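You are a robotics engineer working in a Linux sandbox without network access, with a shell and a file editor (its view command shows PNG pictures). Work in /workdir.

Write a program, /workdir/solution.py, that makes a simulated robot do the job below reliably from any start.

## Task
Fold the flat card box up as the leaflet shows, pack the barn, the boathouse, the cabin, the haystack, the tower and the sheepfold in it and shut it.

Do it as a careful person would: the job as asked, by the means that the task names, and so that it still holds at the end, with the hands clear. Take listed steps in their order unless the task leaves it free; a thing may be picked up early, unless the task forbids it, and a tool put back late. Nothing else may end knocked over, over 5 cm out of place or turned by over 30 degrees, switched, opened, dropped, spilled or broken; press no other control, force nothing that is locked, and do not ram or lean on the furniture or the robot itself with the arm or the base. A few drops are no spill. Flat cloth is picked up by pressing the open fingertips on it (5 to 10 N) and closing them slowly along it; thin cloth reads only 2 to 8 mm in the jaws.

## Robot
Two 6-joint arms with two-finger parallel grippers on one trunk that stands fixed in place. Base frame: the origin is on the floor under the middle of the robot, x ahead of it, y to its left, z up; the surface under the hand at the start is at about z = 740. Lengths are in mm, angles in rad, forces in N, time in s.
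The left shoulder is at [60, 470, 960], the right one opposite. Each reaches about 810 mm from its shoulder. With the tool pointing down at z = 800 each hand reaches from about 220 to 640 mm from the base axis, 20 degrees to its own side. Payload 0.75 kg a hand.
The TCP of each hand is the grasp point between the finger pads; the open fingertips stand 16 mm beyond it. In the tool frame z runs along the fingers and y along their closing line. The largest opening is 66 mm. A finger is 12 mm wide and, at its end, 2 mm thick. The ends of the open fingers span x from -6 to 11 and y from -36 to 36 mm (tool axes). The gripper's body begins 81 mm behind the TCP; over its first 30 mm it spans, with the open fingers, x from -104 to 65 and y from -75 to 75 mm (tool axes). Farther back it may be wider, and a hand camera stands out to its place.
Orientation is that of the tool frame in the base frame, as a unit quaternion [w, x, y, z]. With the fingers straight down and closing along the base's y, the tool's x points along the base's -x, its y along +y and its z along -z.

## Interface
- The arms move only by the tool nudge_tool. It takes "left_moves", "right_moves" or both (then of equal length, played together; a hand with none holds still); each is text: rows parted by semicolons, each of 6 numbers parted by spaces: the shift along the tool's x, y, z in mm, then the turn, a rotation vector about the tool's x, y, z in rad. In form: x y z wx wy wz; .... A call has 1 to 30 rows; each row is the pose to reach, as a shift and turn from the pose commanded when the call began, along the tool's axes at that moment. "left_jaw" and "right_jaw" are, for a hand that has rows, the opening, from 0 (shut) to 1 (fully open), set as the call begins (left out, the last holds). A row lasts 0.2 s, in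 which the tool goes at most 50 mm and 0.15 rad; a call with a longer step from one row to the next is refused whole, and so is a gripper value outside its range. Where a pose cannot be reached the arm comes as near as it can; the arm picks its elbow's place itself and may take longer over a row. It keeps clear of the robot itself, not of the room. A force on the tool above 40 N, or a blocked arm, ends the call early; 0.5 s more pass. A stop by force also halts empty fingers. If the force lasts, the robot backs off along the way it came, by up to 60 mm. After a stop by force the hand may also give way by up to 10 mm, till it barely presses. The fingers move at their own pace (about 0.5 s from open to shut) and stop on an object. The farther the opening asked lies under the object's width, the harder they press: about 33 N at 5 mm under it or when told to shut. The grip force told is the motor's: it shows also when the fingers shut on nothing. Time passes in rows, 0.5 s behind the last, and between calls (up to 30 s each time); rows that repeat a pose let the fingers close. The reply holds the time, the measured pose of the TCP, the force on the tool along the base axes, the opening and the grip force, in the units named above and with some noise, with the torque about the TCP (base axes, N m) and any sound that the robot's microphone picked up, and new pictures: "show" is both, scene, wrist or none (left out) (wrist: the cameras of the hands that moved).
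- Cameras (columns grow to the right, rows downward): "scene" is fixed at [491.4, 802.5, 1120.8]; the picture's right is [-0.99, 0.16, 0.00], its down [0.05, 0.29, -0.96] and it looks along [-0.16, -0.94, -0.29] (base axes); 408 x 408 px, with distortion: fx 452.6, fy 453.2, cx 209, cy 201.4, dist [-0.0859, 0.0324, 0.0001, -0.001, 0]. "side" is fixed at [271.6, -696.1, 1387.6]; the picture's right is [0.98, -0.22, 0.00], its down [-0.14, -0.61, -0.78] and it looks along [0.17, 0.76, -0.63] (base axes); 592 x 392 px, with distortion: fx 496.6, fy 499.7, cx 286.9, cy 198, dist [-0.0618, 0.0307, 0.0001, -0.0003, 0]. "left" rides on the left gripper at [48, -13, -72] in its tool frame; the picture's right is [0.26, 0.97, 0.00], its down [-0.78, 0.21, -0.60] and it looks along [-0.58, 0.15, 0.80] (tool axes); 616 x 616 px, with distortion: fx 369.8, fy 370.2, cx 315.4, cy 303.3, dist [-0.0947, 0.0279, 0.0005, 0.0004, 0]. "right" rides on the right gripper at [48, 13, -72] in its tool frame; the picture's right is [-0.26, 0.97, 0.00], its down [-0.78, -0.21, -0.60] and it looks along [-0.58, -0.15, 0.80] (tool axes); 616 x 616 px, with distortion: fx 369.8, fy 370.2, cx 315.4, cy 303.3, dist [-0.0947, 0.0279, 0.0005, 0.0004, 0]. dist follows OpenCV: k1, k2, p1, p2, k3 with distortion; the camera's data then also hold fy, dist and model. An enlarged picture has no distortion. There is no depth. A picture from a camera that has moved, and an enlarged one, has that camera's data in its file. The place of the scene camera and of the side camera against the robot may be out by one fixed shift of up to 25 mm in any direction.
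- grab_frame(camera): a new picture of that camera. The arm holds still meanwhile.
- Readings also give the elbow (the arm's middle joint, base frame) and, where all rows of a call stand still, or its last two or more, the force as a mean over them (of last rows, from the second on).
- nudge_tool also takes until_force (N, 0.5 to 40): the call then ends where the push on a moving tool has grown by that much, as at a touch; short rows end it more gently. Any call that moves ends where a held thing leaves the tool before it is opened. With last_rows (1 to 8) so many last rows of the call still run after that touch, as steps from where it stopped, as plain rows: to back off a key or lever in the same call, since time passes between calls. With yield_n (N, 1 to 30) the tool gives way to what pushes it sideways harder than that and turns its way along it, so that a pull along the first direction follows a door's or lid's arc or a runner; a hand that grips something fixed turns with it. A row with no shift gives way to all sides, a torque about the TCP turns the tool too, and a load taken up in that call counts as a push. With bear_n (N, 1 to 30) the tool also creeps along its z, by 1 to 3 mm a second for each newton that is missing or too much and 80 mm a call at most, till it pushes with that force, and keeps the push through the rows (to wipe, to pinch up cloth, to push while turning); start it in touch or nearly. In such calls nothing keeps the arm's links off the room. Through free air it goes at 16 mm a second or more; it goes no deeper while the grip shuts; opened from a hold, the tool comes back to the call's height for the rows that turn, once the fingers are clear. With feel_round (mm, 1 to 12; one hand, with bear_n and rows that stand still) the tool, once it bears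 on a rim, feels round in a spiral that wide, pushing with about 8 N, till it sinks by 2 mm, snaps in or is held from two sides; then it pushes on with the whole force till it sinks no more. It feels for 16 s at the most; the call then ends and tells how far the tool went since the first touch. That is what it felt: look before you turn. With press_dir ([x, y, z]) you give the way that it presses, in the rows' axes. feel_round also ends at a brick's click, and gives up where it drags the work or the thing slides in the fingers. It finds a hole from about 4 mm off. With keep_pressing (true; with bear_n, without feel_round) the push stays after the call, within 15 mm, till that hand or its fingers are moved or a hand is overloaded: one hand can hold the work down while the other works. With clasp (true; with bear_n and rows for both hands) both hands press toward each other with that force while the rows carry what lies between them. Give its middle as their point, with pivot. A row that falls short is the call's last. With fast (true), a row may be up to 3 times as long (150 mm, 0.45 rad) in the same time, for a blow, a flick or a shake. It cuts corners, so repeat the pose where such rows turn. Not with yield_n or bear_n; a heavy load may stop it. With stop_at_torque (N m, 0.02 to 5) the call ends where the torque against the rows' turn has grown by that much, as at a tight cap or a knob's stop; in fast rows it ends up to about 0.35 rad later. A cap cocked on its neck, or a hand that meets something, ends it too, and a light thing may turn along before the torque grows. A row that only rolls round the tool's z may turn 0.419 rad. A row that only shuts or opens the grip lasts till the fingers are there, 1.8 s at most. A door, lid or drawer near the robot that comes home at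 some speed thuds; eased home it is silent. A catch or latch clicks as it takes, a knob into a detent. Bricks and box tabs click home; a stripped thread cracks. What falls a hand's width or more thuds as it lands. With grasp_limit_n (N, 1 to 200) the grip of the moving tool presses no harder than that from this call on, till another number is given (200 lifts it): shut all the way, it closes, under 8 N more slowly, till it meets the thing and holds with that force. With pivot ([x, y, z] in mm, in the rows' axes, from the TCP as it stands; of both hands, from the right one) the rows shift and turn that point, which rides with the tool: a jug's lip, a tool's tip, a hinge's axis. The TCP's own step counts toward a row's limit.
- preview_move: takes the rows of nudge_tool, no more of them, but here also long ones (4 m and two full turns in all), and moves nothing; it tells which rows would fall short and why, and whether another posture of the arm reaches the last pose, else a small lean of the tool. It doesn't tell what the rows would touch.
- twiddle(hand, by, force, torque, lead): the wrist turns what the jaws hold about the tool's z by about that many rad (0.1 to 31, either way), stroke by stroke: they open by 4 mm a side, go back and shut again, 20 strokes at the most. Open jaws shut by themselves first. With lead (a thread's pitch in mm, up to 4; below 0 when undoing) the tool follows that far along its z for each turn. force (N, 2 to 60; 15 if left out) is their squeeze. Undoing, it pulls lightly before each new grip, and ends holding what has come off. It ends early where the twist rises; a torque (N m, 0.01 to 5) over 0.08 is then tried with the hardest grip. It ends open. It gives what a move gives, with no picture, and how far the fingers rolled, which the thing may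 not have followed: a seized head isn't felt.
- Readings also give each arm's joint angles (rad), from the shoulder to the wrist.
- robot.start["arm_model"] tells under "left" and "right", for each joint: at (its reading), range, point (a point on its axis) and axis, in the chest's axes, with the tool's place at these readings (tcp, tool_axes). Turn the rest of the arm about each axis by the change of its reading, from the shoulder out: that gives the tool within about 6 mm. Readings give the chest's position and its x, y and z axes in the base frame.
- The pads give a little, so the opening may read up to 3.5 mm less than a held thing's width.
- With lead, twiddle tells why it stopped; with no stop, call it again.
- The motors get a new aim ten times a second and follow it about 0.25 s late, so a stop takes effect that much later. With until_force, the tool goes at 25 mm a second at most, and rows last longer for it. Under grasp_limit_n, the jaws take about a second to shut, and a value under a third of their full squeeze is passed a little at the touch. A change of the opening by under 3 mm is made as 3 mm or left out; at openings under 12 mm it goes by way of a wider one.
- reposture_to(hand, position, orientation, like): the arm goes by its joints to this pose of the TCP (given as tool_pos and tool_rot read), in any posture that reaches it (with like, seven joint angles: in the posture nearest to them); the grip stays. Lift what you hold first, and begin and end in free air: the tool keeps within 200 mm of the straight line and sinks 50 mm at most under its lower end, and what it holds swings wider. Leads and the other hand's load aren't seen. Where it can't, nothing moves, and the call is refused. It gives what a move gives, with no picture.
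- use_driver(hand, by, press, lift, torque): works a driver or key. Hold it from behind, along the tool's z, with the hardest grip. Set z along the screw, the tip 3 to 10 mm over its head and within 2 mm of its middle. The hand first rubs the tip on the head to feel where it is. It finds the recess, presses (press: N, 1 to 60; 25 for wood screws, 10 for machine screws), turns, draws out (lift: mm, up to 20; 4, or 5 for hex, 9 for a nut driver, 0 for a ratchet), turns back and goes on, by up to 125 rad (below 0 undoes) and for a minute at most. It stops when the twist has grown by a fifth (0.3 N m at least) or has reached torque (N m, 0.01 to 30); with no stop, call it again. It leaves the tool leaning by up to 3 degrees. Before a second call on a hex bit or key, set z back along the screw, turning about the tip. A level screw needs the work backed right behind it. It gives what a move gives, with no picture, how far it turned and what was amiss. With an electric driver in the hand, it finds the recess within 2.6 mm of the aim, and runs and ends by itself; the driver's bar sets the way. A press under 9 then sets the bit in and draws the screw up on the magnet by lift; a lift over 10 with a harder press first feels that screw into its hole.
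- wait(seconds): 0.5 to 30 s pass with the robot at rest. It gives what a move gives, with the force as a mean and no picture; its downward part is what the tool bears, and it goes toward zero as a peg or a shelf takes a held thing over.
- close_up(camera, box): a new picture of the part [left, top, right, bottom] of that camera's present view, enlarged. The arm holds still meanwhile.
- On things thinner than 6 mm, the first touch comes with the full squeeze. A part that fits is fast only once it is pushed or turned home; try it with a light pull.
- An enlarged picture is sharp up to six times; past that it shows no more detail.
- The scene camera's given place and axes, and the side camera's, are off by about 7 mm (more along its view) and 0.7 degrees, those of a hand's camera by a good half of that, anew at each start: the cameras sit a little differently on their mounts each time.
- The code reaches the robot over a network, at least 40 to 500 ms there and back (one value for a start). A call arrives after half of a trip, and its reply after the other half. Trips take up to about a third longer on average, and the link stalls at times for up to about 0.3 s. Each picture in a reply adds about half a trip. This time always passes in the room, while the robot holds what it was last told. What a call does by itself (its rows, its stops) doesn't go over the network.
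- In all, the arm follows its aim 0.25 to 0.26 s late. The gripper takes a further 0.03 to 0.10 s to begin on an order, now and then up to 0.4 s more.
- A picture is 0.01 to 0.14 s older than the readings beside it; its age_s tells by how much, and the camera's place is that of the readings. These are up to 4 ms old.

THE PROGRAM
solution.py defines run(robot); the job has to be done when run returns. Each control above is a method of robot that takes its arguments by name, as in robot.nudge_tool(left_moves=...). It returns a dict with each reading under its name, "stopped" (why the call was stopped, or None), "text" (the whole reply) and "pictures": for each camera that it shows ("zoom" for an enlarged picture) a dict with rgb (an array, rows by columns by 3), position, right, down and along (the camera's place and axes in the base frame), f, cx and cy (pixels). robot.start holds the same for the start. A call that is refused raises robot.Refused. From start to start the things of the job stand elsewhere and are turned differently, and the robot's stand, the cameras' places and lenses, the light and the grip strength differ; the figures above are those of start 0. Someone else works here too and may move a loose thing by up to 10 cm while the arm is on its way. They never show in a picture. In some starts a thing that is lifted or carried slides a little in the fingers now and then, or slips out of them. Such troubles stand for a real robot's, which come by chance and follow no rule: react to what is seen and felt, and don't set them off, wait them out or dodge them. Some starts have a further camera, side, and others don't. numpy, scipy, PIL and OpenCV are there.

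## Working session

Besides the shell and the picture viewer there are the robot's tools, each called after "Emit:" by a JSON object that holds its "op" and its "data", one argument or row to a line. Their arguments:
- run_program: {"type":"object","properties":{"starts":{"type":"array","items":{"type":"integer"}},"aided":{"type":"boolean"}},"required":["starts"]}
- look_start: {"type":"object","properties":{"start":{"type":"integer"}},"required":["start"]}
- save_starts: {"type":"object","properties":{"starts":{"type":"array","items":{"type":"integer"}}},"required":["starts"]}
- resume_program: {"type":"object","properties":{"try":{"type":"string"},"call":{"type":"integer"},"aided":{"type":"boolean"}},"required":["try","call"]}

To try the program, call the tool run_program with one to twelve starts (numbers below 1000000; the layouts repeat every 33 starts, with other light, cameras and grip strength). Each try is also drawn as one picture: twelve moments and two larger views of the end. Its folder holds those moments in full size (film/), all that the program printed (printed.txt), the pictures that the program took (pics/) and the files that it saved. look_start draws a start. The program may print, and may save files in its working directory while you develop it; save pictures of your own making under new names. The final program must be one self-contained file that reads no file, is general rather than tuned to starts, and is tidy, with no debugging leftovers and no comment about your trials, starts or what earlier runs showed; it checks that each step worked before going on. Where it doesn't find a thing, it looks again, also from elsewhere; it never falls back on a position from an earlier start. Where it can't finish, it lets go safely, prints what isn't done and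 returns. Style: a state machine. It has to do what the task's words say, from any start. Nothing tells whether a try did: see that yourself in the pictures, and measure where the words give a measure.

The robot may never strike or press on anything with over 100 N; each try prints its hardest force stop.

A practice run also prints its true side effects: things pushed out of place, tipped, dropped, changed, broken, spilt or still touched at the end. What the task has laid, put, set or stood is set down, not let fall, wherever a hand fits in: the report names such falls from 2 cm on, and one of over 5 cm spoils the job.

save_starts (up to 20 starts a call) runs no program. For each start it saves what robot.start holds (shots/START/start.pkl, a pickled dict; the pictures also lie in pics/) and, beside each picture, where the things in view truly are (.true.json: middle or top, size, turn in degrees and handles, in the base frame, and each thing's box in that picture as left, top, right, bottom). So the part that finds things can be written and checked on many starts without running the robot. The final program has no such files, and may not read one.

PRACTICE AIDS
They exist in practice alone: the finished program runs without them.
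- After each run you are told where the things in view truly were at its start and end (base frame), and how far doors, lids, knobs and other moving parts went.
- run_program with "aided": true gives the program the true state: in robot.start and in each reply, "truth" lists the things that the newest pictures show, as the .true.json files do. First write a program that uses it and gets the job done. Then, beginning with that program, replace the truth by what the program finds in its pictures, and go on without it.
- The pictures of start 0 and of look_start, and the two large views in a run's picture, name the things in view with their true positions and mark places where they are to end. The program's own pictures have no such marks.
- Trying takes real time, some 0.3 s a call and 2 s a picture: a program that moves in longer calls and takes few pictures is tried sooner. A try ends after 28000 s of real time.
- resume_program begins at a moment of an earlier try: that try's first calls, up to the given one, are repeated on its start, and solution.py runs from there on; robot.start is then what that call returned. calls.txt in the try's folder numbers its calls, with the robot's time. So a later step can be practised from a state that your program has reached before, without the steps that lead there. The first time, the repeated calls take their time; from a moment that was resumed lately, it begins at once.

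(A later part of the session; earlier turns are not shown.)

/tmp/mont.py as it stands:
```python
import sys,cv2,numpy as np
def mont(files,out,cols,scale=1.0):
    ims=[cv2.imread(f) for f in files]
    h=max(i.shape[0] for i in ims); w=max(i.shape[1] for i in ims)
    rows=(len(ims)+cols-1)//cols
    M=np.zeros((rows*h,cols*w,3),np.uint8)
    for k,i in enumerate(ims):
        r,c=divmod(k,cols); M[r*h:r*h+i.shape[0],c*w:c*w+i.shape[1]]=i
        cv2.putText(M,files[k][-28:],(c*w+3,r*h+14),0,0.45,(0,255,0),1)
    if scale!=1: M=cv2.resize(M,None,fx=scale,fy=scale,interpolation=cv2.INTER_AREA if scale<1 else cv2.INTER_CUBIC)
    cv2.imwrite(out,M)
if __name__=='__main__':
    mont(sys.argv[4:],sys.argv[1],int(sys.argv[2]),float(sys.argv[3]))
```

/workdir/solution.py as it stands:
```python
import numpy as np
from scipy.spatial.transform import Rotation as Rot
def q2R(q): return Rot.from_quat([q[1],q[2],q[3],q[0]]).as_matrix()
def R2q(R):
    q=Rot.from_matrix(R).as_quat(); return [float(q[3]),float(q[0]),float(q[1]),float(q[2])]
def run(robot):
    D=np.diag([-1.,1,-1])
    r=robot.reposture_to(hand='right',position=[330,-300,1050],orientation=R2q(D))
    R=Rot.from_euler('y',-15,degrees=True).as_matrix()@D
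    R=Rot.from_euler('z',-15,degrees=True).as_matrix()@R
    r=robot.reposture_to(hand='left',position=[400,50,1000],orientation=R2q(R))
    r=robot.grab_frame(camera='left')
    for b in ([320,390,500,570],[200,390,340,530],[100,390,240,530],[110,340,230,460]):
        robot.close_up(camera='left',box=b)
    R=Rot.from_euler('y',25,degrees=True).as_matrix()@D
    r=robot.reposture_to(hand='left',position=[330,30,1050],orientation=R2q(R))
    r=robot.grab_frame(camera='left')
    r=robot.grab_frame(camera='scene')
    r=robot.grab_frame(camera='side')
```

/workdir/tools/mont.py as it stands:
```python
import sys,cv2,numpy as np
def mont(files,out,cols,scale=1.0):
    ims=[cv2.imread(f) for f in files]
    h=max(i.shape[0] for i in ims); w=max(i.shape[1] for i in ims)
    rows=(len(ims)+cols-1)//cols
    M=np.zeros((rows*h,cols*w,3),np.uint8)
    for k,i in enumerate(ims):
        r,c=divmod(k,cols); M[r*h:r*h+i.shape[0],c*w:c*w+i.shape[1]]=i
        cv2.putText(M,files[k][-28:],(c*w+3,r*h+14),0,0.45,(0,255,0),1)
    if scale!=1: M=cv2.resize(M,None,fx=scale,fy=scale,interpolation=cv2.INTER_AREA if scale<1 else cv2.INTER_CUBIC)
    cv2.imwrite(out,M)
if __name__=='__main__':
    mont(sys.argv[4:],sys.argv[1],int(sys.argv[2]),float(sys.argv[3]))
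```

View /workdir/v/a.png

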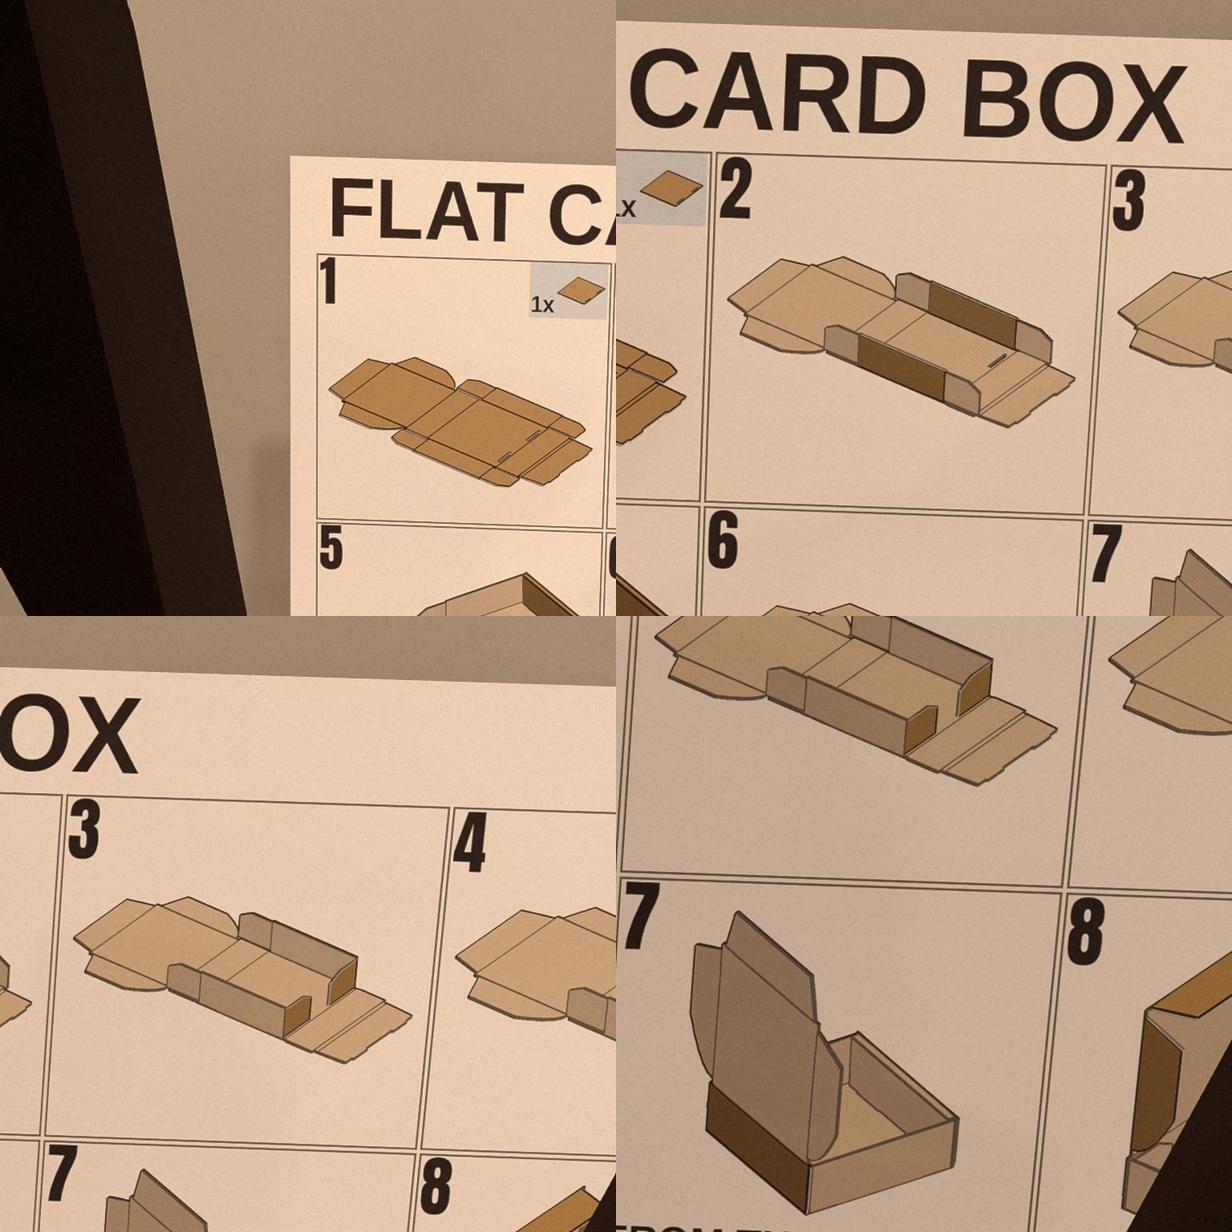

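```bash
cd /workdir; mkdir -p dev
cat > dev/lib.py <<'E'
import time, pickle
import numpy as np, cv2
from scipy.spatial.transform import Rotation as Rot
np.set_printoptions(precision=1, suppress=True, linewidth=200)
def q2R(q): return Rot.from_quat([q[1],q[2],q[3],q[0]]).as_matrix()
def R2q(R):
    q=Rot.from_matrix(R).as_quat(); return [float(q[3]),float(q[0]),float(q[1]),float(q[2])]
def rv(v): return Rot.from_rotvec(np.asarray(v,float)).as_matrix()
def vr(R): return Rot.from_matrix(R).as_rotvec()
def T(R=None,p=None):
    M=np.eye(4)
    if R is not None: M[:3,:3]=R
    if p is not None: M[:3,3]=p
    return M
def inv(M): return T(M[:3,:3].T,-M[:3,:3].T@M[:3,3])
def Rz(d): return rv([0,0,np.radians(d)])
def Ry(d): return rv([0,np.radians(d),0])
def Rx(d): return rv([np.radians(d),0,0])
DOWN=np.diag([-1.,1,-1])
def unit(v): v=np.asarray(v,float); return v/np.linalg.norm(v)
def frame(z,y=None,x=None):
    z=unit(z)
    if y is not None:
        y=unit(np.asarray(y,float)-z*(z@y)); x=np.cross(y,z)
    else:
        x=unit(np.asarray(x,float)-z*(z@x)); y=np.cross(z,x)
    return np.column_stack([x,y,z])
def interp(A,B,s):
    return T(A[:3,:3]@rv(s*vr(A[:3,:3].T@B[:3,:3])),A[:3,3]*(1-s)+B[:3,3]*s)
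J=[0,1,3,4,5,6]
class Kin:
    def __init__(s,m,chest):
        s.at=np.array(m['at'])[J]; s.rng=np.array(m['range'])[J]
        s.pt=np.array(m['point'])[J]+chest; s.ax=np.array([unit(m['axis'][j]) for j in J])
        u,_,vt=np.linalg.svd(np.array(m['tool_axes']).T)
        s.M=T(u@vt,np.array(m['tcp'])+chest)
    def fk(s,q,full=False):
        A=np.eye(4); ax=[];pt=[]
        for i in range(6):
            ax.append(A[:3,:3]@s.ax[i]); pt.append(A[:3,:3]@s.pt[i]+A[:3,3])
            R=cv2.Rodrigues(s.ax[i]*(q[i]-s.at[i]))[0]; A=A@T(R,s.pt[i]-R@s.pt[i])
        A=A@s.M
        if not full: return A
        ax=np.array(ax);pt=np.array(pt)
        return A,np.vstack([np.cross(ax,A[:3,3]-pt).T,ax.T]),pt
    def ik(s,G,q0,it=40):
        q=np.array(q0,float); W=np.array([1,1,1,200,200,200.])
        for _ in range(it):
            A,Jm,_=s.fk(q,True)
            e=np.r_[G[:3,3]-A[:3,3],vr(G[:3,:3]@A[:3,:3].T)]*W
            if np.linalg.norm(e)<0.05: break
            Jw=Jm*W[:,None]; d=np.linalg.solve(Jw.T@Jw+25*np.eye(6),Jw.T@e)
            d*=min(1,0.4/np.abs(d).max()); q=np.clip(q+d,s.rng[:,0]+.02,s.rng[:,1]-.02)
        return q,np.linalg.norm(e)
class Bot:
    def __init__(s,robot):
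        s.r=robot; s.last=robot.start; s.log=[]
        st=robot.start
        s.kin={h:Kin(st['arm_model'][h],np.array(st['chest position'])) for h in('left','right')} if 'arm_model' in st else None
        s.cmd={h:s.read(h) for h in('left','right')}
    def read(s,h,r=None):
        r=r or s.last; return T(q2R(r[h+'_tool_rot']),r[h+'_tool_pos'])
    def q(s,h): return np.array(s.last[h+'_joint angles'])[J]
    def f(s,h): return np.array(s.last[h+'_ft_force'])
    def call(s,name,**k):
        r=getattr(s.r,name)(**k)
        if 'left_tool_pos' in r: s.last=r
        if r.get('stopped'): print('STOP',r['stopped'])
        return r
    def rows(s,h,poses):
        C=inv(s.cmd[h]); out=[]
        for P in poses:
            D=C@P; out.append(' '.join('%.2f'%v for v in D[:3,3])+' '+' '.join('%.4f'%v for v in vr(D[:3,:3])))
        return ';'.join(out)
    def path(s,paths,jaw={},step=30,ang=0.12,hold=0,**k):
        """paths: hand -> list of way poses (equal lengths)"""
        hs=list(paths); seq={h:[] for h in hs}; cur={h:s.cmd[h] for h in hs}
        for i in range(len(paths[hs[0]])):
            n=max(max(np.linalg.norm(paths[h][i][:3,3]-cur[h][:3,3])/step,np.linalg.norm(vr(cur[h][:3,:3].T@paths[h][i][:3,:3]))/ang) for h in hs)
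            n=max(1,int(np.ceil(n)))
            for h in hs:
                seq[h]+=[interp(cur[h],paths[h][i],(j+1)/n) for j in range(n)]; cur[h]=paths[h][i]
        for h in hs: seq[h]+=[seq[h][-1]]*hold
        N=len(seq[hs[0]])
        for i in range(0,N,30):
            a=dict(k)
            if i+30<N: a.pop('show',None)
            for h in hs:
                a[h+'_moves']=s.rows(h,seq[h][i:i+30])
                if h in jaw and i==0: a[h+'_jaw']=jaw[h]
            r=s.call('nudge_tool',**a)
            for h in hs: s.cmd[h]=seq[h][i:i+30][-1]
            if r.get('stopped'):
                for h in hs: s.cmd[h]=s.read(h)
                break
        return r
    def go(s,h,P,jaw=None,**k):
        return s.path({h:[P]},jaw={} if jaw is None else {h:jaw},**k)
    def repost(s,h,P,like=None):
        k={} if like is None else dict(like=[float(v) for v in np.insert(like,2,0)])
        r=s.call('reposture_to',hand=h,position=[float(v) for v in P[:3,3]],orientation=R2q(P[:3,:3]),**k); s.cmd[h]=P.copy(); return r
    def snap(s,cam,tag='',box=None):
        r=s.r.grab_frame(camera=cam) if box is None else s.r.close_up(camera=cam,box=[int(b) for b in box])
        pic=list(r['pictures'].values())[0]
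        s.log.append(dict(tag=tag,cam=cam,pic=pic,truth=r.get('truth'),last={k:v for k,v in s.last.items() if k not in('pictures','truth')},cmd=dict(s.cmd),reply={k:v for k,v in r.items() if k not in('pictures','truth')}))
        return r
    def save(s,name='log.pkl'): pickle.dump(s.log,open(name,'wb'))
def things(r):
    t=r['truth']
    if isinstance(t,dict):
        if 'things' in t: t=t['things']
        else: t=[x for v in t.values() for x in (v['things'] if isinstance(v,dict) else v)]
    return {x['name'].replace('flat card box ',''):x for x in t}
E
cat > dev/e1.py <<'E'
def run(robot):
    b=Bot(robot)
    print(type(robot.start['truth']), str(robot.start['truth'])[:300])
    th=things(robot.start); c=np.array(th['flat card box']['centre']); 
    rng=np.random.default_rng(1)
    for h,o,sg in(('left','right',1),('right','left',-1)):
        b.go(o,T(DOWN,[330,-sg*380,1020]))
        n=0
        while n<14:
            tgt=c+[rng.uniform(-40,40),rng.uniform(-100,100)+40+sg*40,0]
            R=Rz(rng.uniform(-150,-10)*sg)@Ry(rng.uniform(-25,15))@Rx(rng.uniform(-15,15))@DOWN
            al=R@np.array([-.58,.15*sg,.8]); al=unit(al+0.35*R@np.array([.78,-.21*sg,.6]))
            cam=tgt-al*rng.uniform(200,330); p=cam-R@np.array([48,-13*sg,-72])
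            if p[2]<830 or p[0]<270 or p[0]>470 or (p[0]<330 and p[2]<950): continue
            q,e=b.kin[h].ik(T(R,p),b.q(h))
            if e>1 or abs(q[3])>1.2: continue
            r=b.go(h,T(R,p),hold=2); n+=1
            print(h,p,b.read(h)[:3,3]-p,np.degrees(vr(b.read(h)[:3,:3]@R.T)),np.degrees(b.q(h)-q),b.f(h),b.kin[h].fk(b.q(h))[:3,3]-b.read(h)[:3,3])
            b.snap(h)
    print(b.last['text'])
    b.save()
E
cat > mk.sh <<'E'
#!/bin/bash
cd /workdir; out=""; for f in "$@"; do out="$out dev/$f.py"; done; cat $out > solution.py; python3 -m py_compile solution.py
E
chmod +x mk.sh; ./mk.sh lib e1
```

```text
(no output)
```

Emit:
{"op": "run_program", "data": {
  "starts": [19],
  "aided": true
}}

```text
start 19: the program ran to its end; ended at 104 s after 58 calls; force stops 0; side effects: none; picture: runs/007_start19/film.png
truly, at the start (base frame, mm): flat card box middle [369.0, -51.0, 741.0], turned 2.0 degrees; barn middle [539.0, -30.0, 752.0], turned 32.0 degrees; flat card box inside top [369.0, -49.0, 743.0], turned 2.0 degrees; boathouse middle [575.0, 189.0, 752.0], turned -65.0 degrees; cabin middle [493.0, -312.0, 751.0], turned 58.0 degrees; haystack middle [578.0, 82.0, 752.0], turned -3.0 degrees; tower middle [577.0, -117.0, 751.0], turned 35.0 degrees; sheepfold middle [568.0, 28.0, 748.0], turned -149.0 degrees; flat card box wall top middle [373.0, -180.0, 741.0], turned to -0.0 degrees (shut 90.0, open 0.0); flat card box front wall middle [372.0, -152.0, 741.0], turned to -0.0 degrees (shut 90.0, open 0.0); flat card box inner wall middle [373.0, -208.0, 741.0], turned to 0.0 degrees (shut 90.0, open 0.0); flat card box right front ear middle [478.0, -150.0, 741.0], turned to -0.0 degrees (shut 90.0, open 0.0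); flat card box left front ear middle [266.0, -156.0, 741.0], turned to -0.0 degrees (shut 90.0, open 0.0); flat card box lid middle [363.0, 146.0, 741.0], turned to 0.0 degrees (shut 90.0, open 0.0); flat card box left lid wing middle [267.0, 147.0, 741.0], turned to 0.0 degrees (shut 90.0, open 0.0); flat card box back wall middle [366.0, 50.0, 741.0], turned to -0.0 degrees (shut 90.0, open 0.0)
truly, at the end (base frame, mm): flat card box middle [369.0, -51.0, 741.0], turned 2.0 degrees; barn middle [539.0, -30.0, 752.0], turned 32.0 degrees; flat card box inside top [369.0, -49.0, 743.0], turned 2.0 degrees; boathouse middle [575.0, 189.0, 752.0], turned -65.0 degrees; cabin middle [493.0, -312.0, 751.0], turned 58.0 degrees; haystack middle [578.0, 82.0, 752.0], turned -3.0 degrees; tower middle [577.0, -117.0, 751.0], turned 35.0 degrees; sheepfold middle [568.0, 28.0, 748.0], turned -149.0 degrees; flat card box front wall middle [372.0, -152.0, 741.0], turned to -0.0 degrees (shut 90.0, open 0.0); flat card box wall top middle [373.0, -180.0, 741.0], turned to -0.0 degrees (shut 90.0, open 0.0); flat card box inner wall middle [373.0, -208.0, 741.0], turned to 0.0 degrees (shut 90.0, open 0.0); flat card box left front ear middle [266.0, -156.0, 741.0], turned to -0.0 degrees (shut 90.0, open 0.0); flat card box left side middle [263.0, -54.0, 741.0], turned to -0.0 degrees (shut 90.0, open 0.0); flat card box right front ear middle [478.0, -150.0, 741.0], turned to -0.0 degrees (shut 90.0, open 0.0); flat card box right side middle [475.0, -48.0, 741.0], turned to -0.0 degrees (shut 90.0, open 0.0); flat card box back wall middle [366.0, 50.0, 741.0], turned to -0.0 degrees (shut 90.0, open 0.0)
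truly, parts that move: flat card box wall top turns from 90 (shut) to 0 (open) degrees: -0 at the start, -0 to -0 on the way, -0 at the end; flat card box front wall turns from 90 (shut) to 0 (open) degrees: -0 at the start, -0 to -0 on the way, -0 at the end; flat card box inner wall turns from 90 (shut) to 0 (open) degrees: 0 at the start, 0 to 0 on the way, 0 at the end; flat card box right front ear turns from 90 (shut) to 0 (open) degrees: -0 at the start, -0 to -0 on the way, -0 at the end; flat card box left front ear turns from 90 (shut) to 0 (open) degrees: -0 at the start, -0 to -0 on the way, -0 at the end; flat card box lid turns from 90 (shut) to 0 (open) degrees: 0 at the start, 0 to 0 on the way, 0 at the end; flat card box left lid wing turns from 90 (shut) to 0 (open) degrees: 0 at the start, 0 to 0 on the way, 0 at the end; flat card box back wall turns from 90 (shut) to 0 (open) degrees: -0 at the start, -0 to -0 on the way, -0 at the end
.2] [ 2.1 -1.2  3.8] [-0.1 -0.2  0. ] [-0.2 -0.1 -0.6 -0.3  0.5 -0.2] [-5.7 -7.9 -1.8] [ 0.5 -0.   0.8]
right [361.4 -91.8 948.6] [ -0.7   1.4 -10.6] [-1.4  0.8 -0. ] [ 0.3  1.6 -0.6 -0.1  0.6  0.1] [ 2.4  4.4 -1. ] [-0.4  0.   0.7]
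right [327.2 -92.9 984.1] [  0.5  -1.9 -14.4] [-1.7  0.6 -0.1] [ 0.   1.3  0.7 -0.3 -0.2  0.1] [-0.5 -0.8 -1.4] [-0.5 -0.1  0.5]
right [ 334.9 -100.3  960. ] [ 0.3  0.5 -9.2] [-1.1  0.6  0.2] [ 0.1  1.3 -0.2 -0.2  0.1  0. ] [2.8 3.9 0.3] [-0.3 -0.1 -0.4]
right [347.4 -77.5 892.7] [ 0.4 -2.5  3.7] [ 0.1 -0.2 -0.6] [-0.1 -0.6  0.5 -0.3  0.2  0.5] [-1.9 -2.6  0.7] [-0.2 -0.4 -0.4]
right [ 390.2 -138.1  936.2] [ -0.2   1.1 -10.8] [-1.1  0.9  0.3] [ 0.1  1.6 -0.4 -0.1  0.2 -0.1] [2.8 2.9 0.2] [ 0.2 -0.3 -0.1]
right [389.5 -41.3 913.4] [ 0.4 -1.8  3.2] [-0.1 -0.2 -0.2] [-0.1 -0.6  0.4 -0.1  0.1  0.1] [-1.4 -1.9  0.6] [-0.4  0.   0.8]
right [ 339.9 -174.5  925.7] [-0.   1.7 -7.4] [-0.8  0.7  0.3] [ 0.3  1.3 -0.5 -0.2  0.3  0.1] [3.  3.8 0.3] [-0.4 -0.1  0.3]
right [392.6 -61.  881.3] [-0.2 -3.1  2.5] [ 0.1 -0.   0. ] [-0.3 -0.7  0.7  0.2  0.  -0.3] [-3.  -3.9  1. ] [ 0.1 -0.1  0.3]
right [331.2 -65.7 875.9] [  0.4  -2.  -12.2] [-1.5  0.7 -0.4] [-0.1  1.6 -0.3 -0.3  0.4  0.4] [ 3.   4.5 -1.3] [-0.  -0.7  0.1]
right [ 352.  -175.8  975. ] [ 1.8  2.1 -8. ] [-0.5  0.3 -0.2] [ 0.1  1.2 -0.2 -0.2 -0.4  0.3] [ 2.7  4.1 -0.1] [ 0.1 -0.3  0.6]
right [ 339.3 -111.1  890.6] [ 1.9 -0.5  8. ] [ 0.6 -0.7 -0.5] [-0.2 -1.1  0.1 -0.3  0.   0.5] [ 0.8 -0.3  1.7] [ 0.  -0.4 -0.1]
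right [ 349.5 -141.5  864.2] [-0.8  0.1  3.6] [ 0.1 -0.4  0.7] [ 0.2 -0.6  0.2 -0.3  0.1 -0.2] [-3.2 -2.5 -0.8] [-0.2 -0.2 -0.1]
time: 103.1
left_tool_pos: [330.0, 380.1, 1017.9]
left_tool_rot: [-0.002, -0.001, 1.0, -0.006]
left_ft_force: [1.1, 0.0, -0.2]
left_mean force: [0.55, -0.27, -0.32]
left_torque: [0.03, 0.0, 0.01]
left_gripper_width: 65.9
left_gripper_force: 0.0
left_joint angles: [0.312, -0.234, 0.0, 1.965, 0.012, 1.41, 0.312]
left_elbow: [49.0, 474.0, 1266.0]
right_tool_pos: [348.7, -141.4, 867.8]
right_tool_rot: [-0.016, -0.398, 0.917, 0.022]
right_ft_force: [-3.2, -2.5, -0.8]
right_mean force: [-2.74, -2.94, 0.15]
right_torque: [0.05, -0.08, -0.01]
right_gripper_width: 65.9
right_gripper_force: 0.1
right_joint angles: [0.826, 0.417, 0.0, 1.651, 0.059, 1.087, -0.019]
right_elbow: [179.1, -340.9, 1210.0]
right joints allow a turn about the tool's z of: [2.967, -2.967]
chest position: [-0.1, -0.1, 960.1]
chest axes: [[1.0, 0.0, 0.0], [0.0, 1.0, 0.0], [0.0, 0.0, 1.0]]
```

```bash
cd /workdir; ls runs runs/007_start19; head -c 3500 runs/007_start19/printed.txt; python3 tools/mont.py v/a.png 6 0.5 $(ls runs/007_start19/pics/*.png | grep -v 000_ | head -28)
```

```text
runs:
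002_start1
004_start0
005_start0
006_start12
007_start19

runs/007_start19:
calls.txt
film
film.png
log.pkl
pics
printed.txt
solution.py
<class 'list'> [{'name': 'flat card box', 'centre': [369.0, -51.0, 741.0], 'size': [163.0, 153.0, 3.0], 'yaw': 2.0, 'tilt': 0, 'foot_top_z': [740.0, 743.0]}, {'name': 'barn', 'centre': [539.0, -30.0, 752.0], 'size': [38.0, 24.0, 24.0], 'yaw': 32.0, 'tilt': 0, 'foot_top_z': [740.0, 764.0]}, {'name': 'flat card box 
left [370.4 101.8 913.5] [ 1.3 -1.3  7.5] [-0.7 -0.6  0.6] [-0.  -0.5 -0.6 -0.   0.3  0.5] [ 0.4 -0.5  1.4] [ 0.2 -0.3  0.2]
left [335.8  99.3 896.1] [ 0.9  0.2 -8.3] [0.9 0.6 0.2] [ 0.   1.3 -0.4 -0.2  0.2  0.3] [ 3.3 -3.8 -1.5] [-0.4 -0.3  0.2]
left [394.7 121.4 903.6] [-1.9  0.1  3.7] [-0.6 -0.3  0.3] [ 0.1 -1.1  1.1  0.3 -0.7  0.2] [-4.3  3.1 -0.9] [-0.2 -0.2  0.4]
left [408.8 181.1 960.1] [  0.2  -0.8 -10.5] [ 0.5  1.4 -0.5] [ 0.   1.7 -0.4  0.2  0.4 -0.6] [ 4.4 -2.5 -0.1] [-0.3 -0.5 -0.1]
left [353.1 120.8 961.2] [-0.5  1.3  3.5] [-0.4 -0.2  0.1] [-0.1 -0.6  0.3  0.  -0.  -0.1] [-2.7  4.1 -1. ] [-0.1 -0.1  0.1]
left [373.5  69.6 919.5] [1.  1.1 2.9] [-0.3 -0.4 -0. ] [-0.1 -0.6  0.5 -0.2 -0.3 -0.2] [-4.6  5.2 -1.4] [-0.2 -0.   0.2]
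left [345.7 139.7 874.5] [-0.4  0.3 -8.1] [0.8 0.9 0.2] [-0.1  1.3 -0.4  0.2  0.1  0.1] [ 2.7 -3.7 -1.4] [ 0.2 -0.1  0.1]
left [340.5 -13.6 884.1] [0.6 2.  3.9] [-0.2 -0.4 -0. ] [-0.  -0.8  0.5 -0.3 -0.1  0. ] [-2.3  4.9 -0.4] [-0.1 -0.3  0.6]
left [407.6  58.1 884.9] [-0.7  0.6  4.4] [-0.3 -0.1 -0. ] [-0.1 -0.7  0.3  0.1  0.1  0. ] [-4.9  3.3 -1.1] [ 0.1  0.3 -0. ]
left [358.2  77.1 877.9] [  0.4   0.9 -11.2] [0.8 0.5 0.2] [ 0.   1.3  0.  -0.1 -0.4  0.2] [ 1.3 -1.6 -0.6] [-0.9 -0.1 -0.1]
left [370.7   8.6 909.6] [0.2 1.2 4.2] [-0.2 -0.4  0.5] [ 0.  -0.5  0.2 -0.3  0.1  0.6] [-2.6  5.5 -0.2] [ 0.2  0.2 -0.6]
left [340.2 136.3 898.5] [-0.8 -0.  -8.6] [ 0.9  0.7 -0.5] [ 0.1  1.3 -0.3  0.   0.2 -0.4] [ 3.1 -2.9  0. ] [ 0.3 -0.2  0.4]
left [373.7  33.1 919.9] [0.9 1.5 4.1] [-0.2 -0.5  0.4] [-0.1 -0.7  0.4 -0.3 -0.1  0.3] [-3.2  4.5 -1.3] [0.1 0.1 0.3]
left [375.3  81.4 976. ] [  0.4   0.2 -14.1] [ 0.9  1.  -0.2] [-0.1  1.3  0.6  0.2 -0.5 -0.3] [ 0.1  0.  -2.4] [-0.2 -0.3 -0.3]
right [390.1 -86.4 872.4] [ 0.5 -2.4  3.5] [-0.  -0.4 -0.5] [-0.1 -0.7  0.5 -0.4 -0.   0.5] [-3.5 -4.3  0.1] [ 0.  -0.3  0.1]
right [369.1   4.  879.2] [ 2.1 -1.2  3.8] [-0.1 -0.2  0. ] [-0.2 -0.1 -0.6 -0.3  0.5 -0.2] [-5.7 -7.9 -1.8] [ 0.5 -0.   0.8]
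right [361.4 -91.8 948.6] [ -0.7   1.4 -10.6] [-1.4  0.8 -0. ] [ 0.3  1.6 -0.6 -0.1  0.6  0.1] [ 2.4  4.4 -1. ] [-0.4  0.   0.7]
right [327.2 -92.9 984.1] [  0.5  -1.9 -14.4] [-1.7  0.6 -0.1] [ 0.   1.3  0.7 -0.3 -0.2  0.1] [-0.5 -0.8 -1.4] [-0.5 -0.1  0.5]
right [ 334.9 -100.3  960. ] [ 0.3  0.5 -9.2] [-1.1  0.6  0.2] [ 0.1  1.3 -0.2 -0.2  0.1  0. ] [2.8 3.9 0.3] [-0.3 -0.1 -0.4]
right [347.4 -77.5 892.7] [ 0.4 -2.5  3.7] [ 0.1 -0.2 -0.6] [-0.1 -0.6  0.5 -0.3  0.2  0.5] [-1.9 -2.6  0.7] [-0.2 -0.4 -0.4]
right [ 390.2 -138.1  936.2] [ -0.2   1.1 -10.8] [-1.1  0.9  0.3] [ 0.1  1.6 -0.4 -0.1  0.2 -0.1] [2.8 2.9 0.2] [ 0.2 -0.3 -0.1]
right [389.5 -41.3 913.4] [ 0.4 -1.8  3.2] [-0.1 -0.2 -0.2] [-0.1 -0.6  0.4 -0.1  0.1  0.1] [-1.4 -1.9  0.6] [-0.4  0.   0.8]
right [ 339.9 -174.5  925.7] [-0.   1.7 -7.4] [-0.8  0.7  0.3] [ 0.3  1.3 -0.5 -0.2  0.3  0.1] [3.  3.8 0.3] [-0.4 -0.1  0.3]
right [392.6 -61.  881.3] [-0.2 -3.1  2.5] [ 0.1 -0.   0. ] [-0.3 -0.7  0.7  0.2  0.  -0.3] [-3.  -3.9  1. ] [ 0.1 -0.1  0.3]
right [331.2 -65.7 875.9] [  0.4  -2.  -12.2] [-1.5  0.7 -0.4] [-0.1  1.6 -0.3 -0.3  0.4  0.4] [ 3.   4.5 -1.3] [-0.  -0.7  0.1]
right [ 352.  -175.8  975. ] [ 1.8  2.1 -8. ] [-0.5
```

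View /workdir/v/a.png

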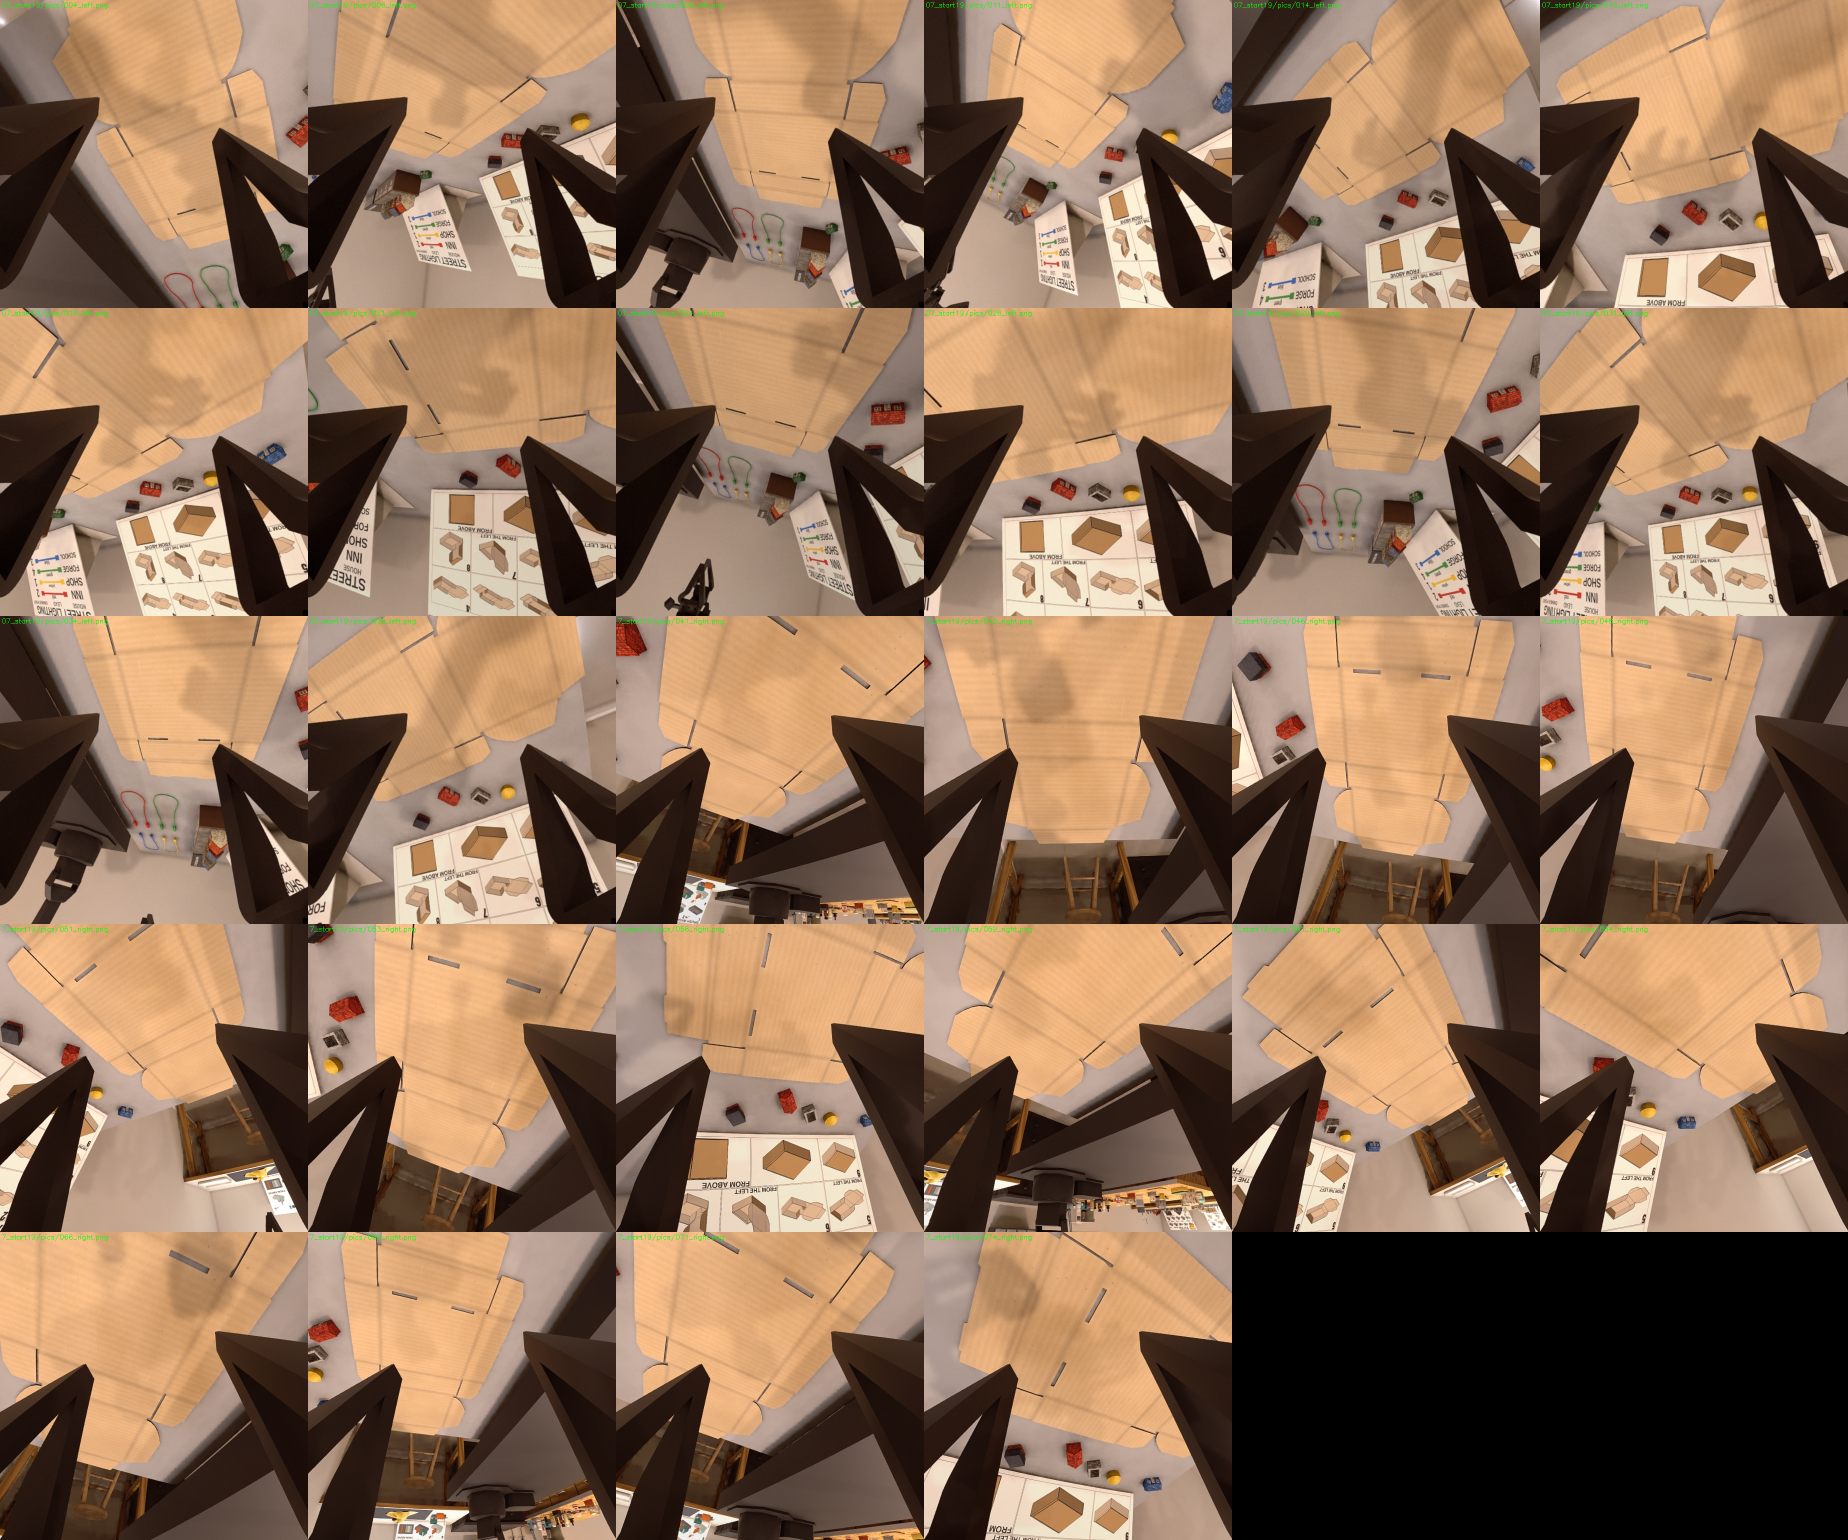

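```bash
cd /workdir; cat > tools/common.py <<'E'
import sys; sys.path.insert(0,'/workdir/dev')
from lib import *
def camT(p): 
    R=np.column_stack([p['right'],p['down'],p['along']]); u,_,vt=np.linalg.svd(R); return T(u@vt,p['position'])
def proj(p,C,X):
    X=np.asarray(X,float); Y=(X-C[:3,3])@C[:3,:3]; x=Y[...,0]/Y[...,2]; y=Y[...,1]/Y[...,2]
    d=p.get('dist'); 
    if d is not None:
        r=np.minimum(x*x+y*y,2.5); k=1+d[0]*r+d[1]*r*r
        x,y=x*k+2*d[2]*x*y+d[3]*(r+2*x*x),y*k+d[2]*(r+2*y*y)+2*d[3]*x*y
    return np.stack([p['f']*x+p['cx'],p.get('fy',p['f'])*y+p['cy']],-1)
def rect(p,C,B,x0,x1,y0,y1,s,z=3):
    xs=np.arange(x0,x1,1/s); ys=np.arange(y1,y0,-1/s); X,Y=np.meshgrid(xs,ys)
    P=np.stack([X,Y,X*0+z],-1)@B[:3,:3].T+B[:3,3]; uv=proj(p,C,P).astype(np.float32)
    return cv2.remap(p['rgb'],uv[...,0],uv[...,1],cv2.INTER_CUBIC)
E
cat > /tmp/r.py <<'E'
import sys; sys.path.insert(0,'/workdir/tools')
from common import *
L=pickle.load(open('runs/007_start19/log.pkl','rb'))
print(L[0]['truth'][:2], L[0]['reply'])
B=T(Rz(1.7),[369,-51,740])
ims=[]
for i in (0,3,4,18,22,25):
    p=L[i]['pic']; im=rect(p,camT(p),B,-160,160,-220,340,1.0)
    im=im.copy()
    for x in(-81.5,81.5): cv2.line(im,(int(x+160),340-76),(int(x+160),340+76),(0,0,255),1)
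    for y in(-76.5,76.5): cv2.line(im,(160-81,int(340-y)),(160+81,int(340-y)),(0,0,255),1)
    ims.append(im)
cv2.imwrite('v/a.png',np.hstack(ims)[...,::-1])
E
python3 /tmp/r.py
```

```text
[{'name': 'flat card box', 'centre': [369.0, -51.0, 741.0], 'size': [163.0, 153.0, 3.0], 'yaw': 2.0, 'tilt': 0, 'foot_top_z': [740.0, 743.0]}, {'name': 'barn', 'centre': [539.0, -30.0, 752.0], 'size': [38.0, 24.0, 24.0], 'yaw': 32.0, 'tilt': 0, 'foot_top_z': [740.0, 764.0]}] {'stopped': None, 'text': 'taken', 'taken': ''}
```

View /workdir/v/a.png

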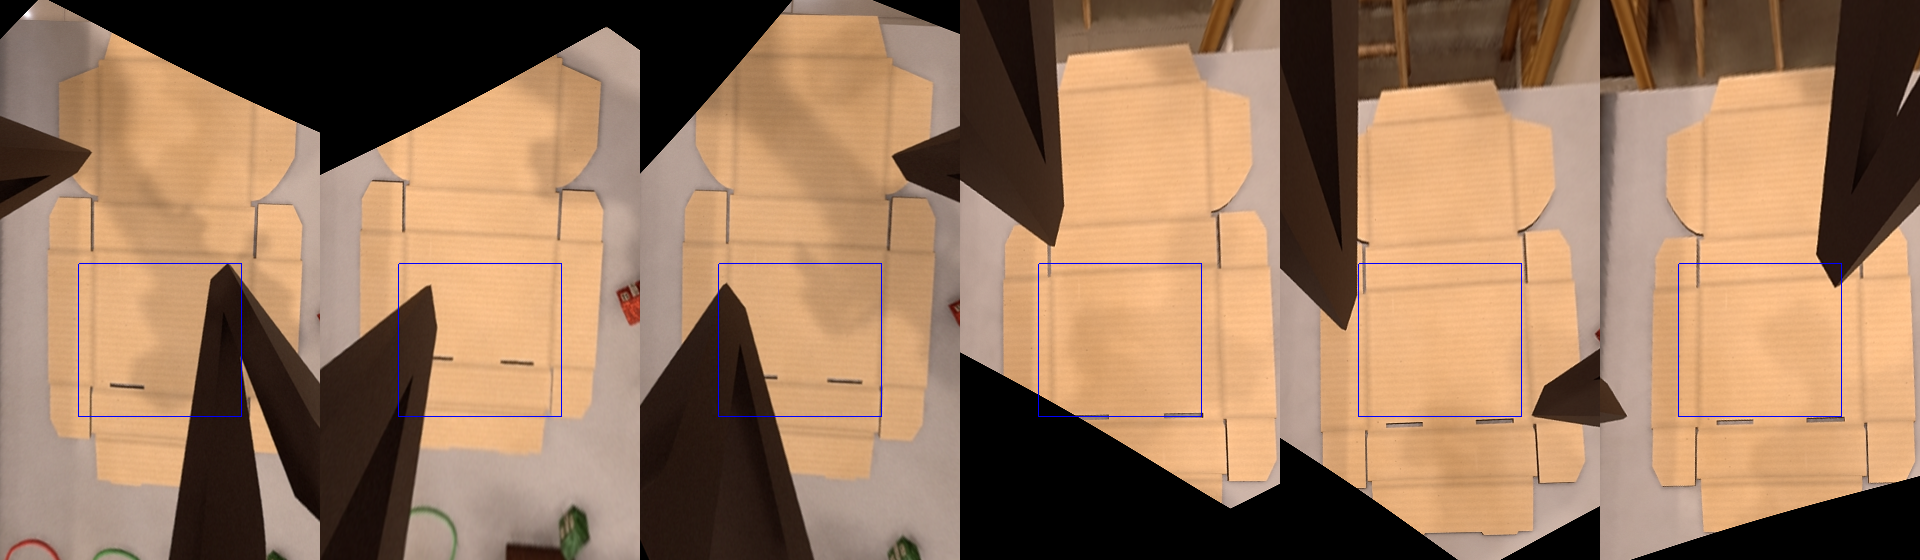

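```bash
cd /workdir; cat > /tmp/r.py <<'E'
import sys; sys.path.insert(0,'/workdir/tools')
from common import *
from scipy.optimize import least_squares
L=pickle.load(open('runs/007_start19/log.pkl','rb'))
B=T(Rz(1.7),[369,-51,740])
# rough correspondences read off the rectified views (pixel in 320 px wide tiles) -> crease crossings
def back(i,pts):
    p=L[i]['pic']; P=np.array([[u-160,340-v,3] for u,v in pts],float)@B[:3,:3].T+B[:3,3]; return proj(p,camT(p),P)
cor={4:([(88,242),(249,249),(89,191),(251,197),(241,389),(95,57),(252,58)],[(-81.5,76.5),(81.5,76.5),(-81.5,125.7),(81.5,125.7),(81.5,-76.5),(-77,268.6),(77,268.6)]),
 25:([(97,287),(96,430),(267,422),(100,237),(103,108)],[(-81.5,76.5),(-81.5,-76.5),(81.5,-76.5),(-81.5,125.7),(-77,268.6)]),
 22:([(85,290),(86,432),(256,424),(247,282),(241,232),(232,113)],[(-81.5,76.5),(-81.5,-76.5),(81.5,-76.5),(81.5,76.5),(81.5,125.7),(77,268.6)])}
ims=[]
for i,(a,m) in cor.items():
    p=L[i]['pic']; uv=back(i,a); M=np.c_[m,np.full(len(m),3)]@B[:3,:3].T+B[:3,3]; C0=camT(p)
    f=lambda x:(proj(p,C0@T(rv(x[:3]),x[3:]),M)-uv).ravel()
    s=least_squares(f,np.zeros(6)); print(np.degrees(s.x[:3]),s.x[3:],np.abs(s.fun).max())
    im=rect(p,C0@T(rv(s.x[:3]),s.x[3:]),B,-150,150,-200,330,2).copy()
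    for x in range(-140,150,20): cv2.line(im,(2*(x+150),0),(2*(x+150),1060),(0,0,255),1) if x%100==0 else [cv2.circle(im,(2*(x+150),2*(330-y)),1,(0,0,255),-1) for y in range(-200,330,20)]
    for y in range(-200,330,100): cv2.line(im,(0,2*(330-y)),(600,2*(330-y)),(0,0,255),1)
    ims.append(im)
cv2.imwrite('v/a.png',np.hstack(ims)[...,::-1])
E
python3 /tmp/r.py
```

```text
[ 0.9 -3.6 -3.5] [ 5.5 10.5 -3.2] 3.80859054415032
[-5.2  5.7  5. ] [-24.4 -16.8   8.5] 2.019415103277993
[-2.   3.7  4.1] [-8.1 -6.1  6.3] 3.273964209644191
```

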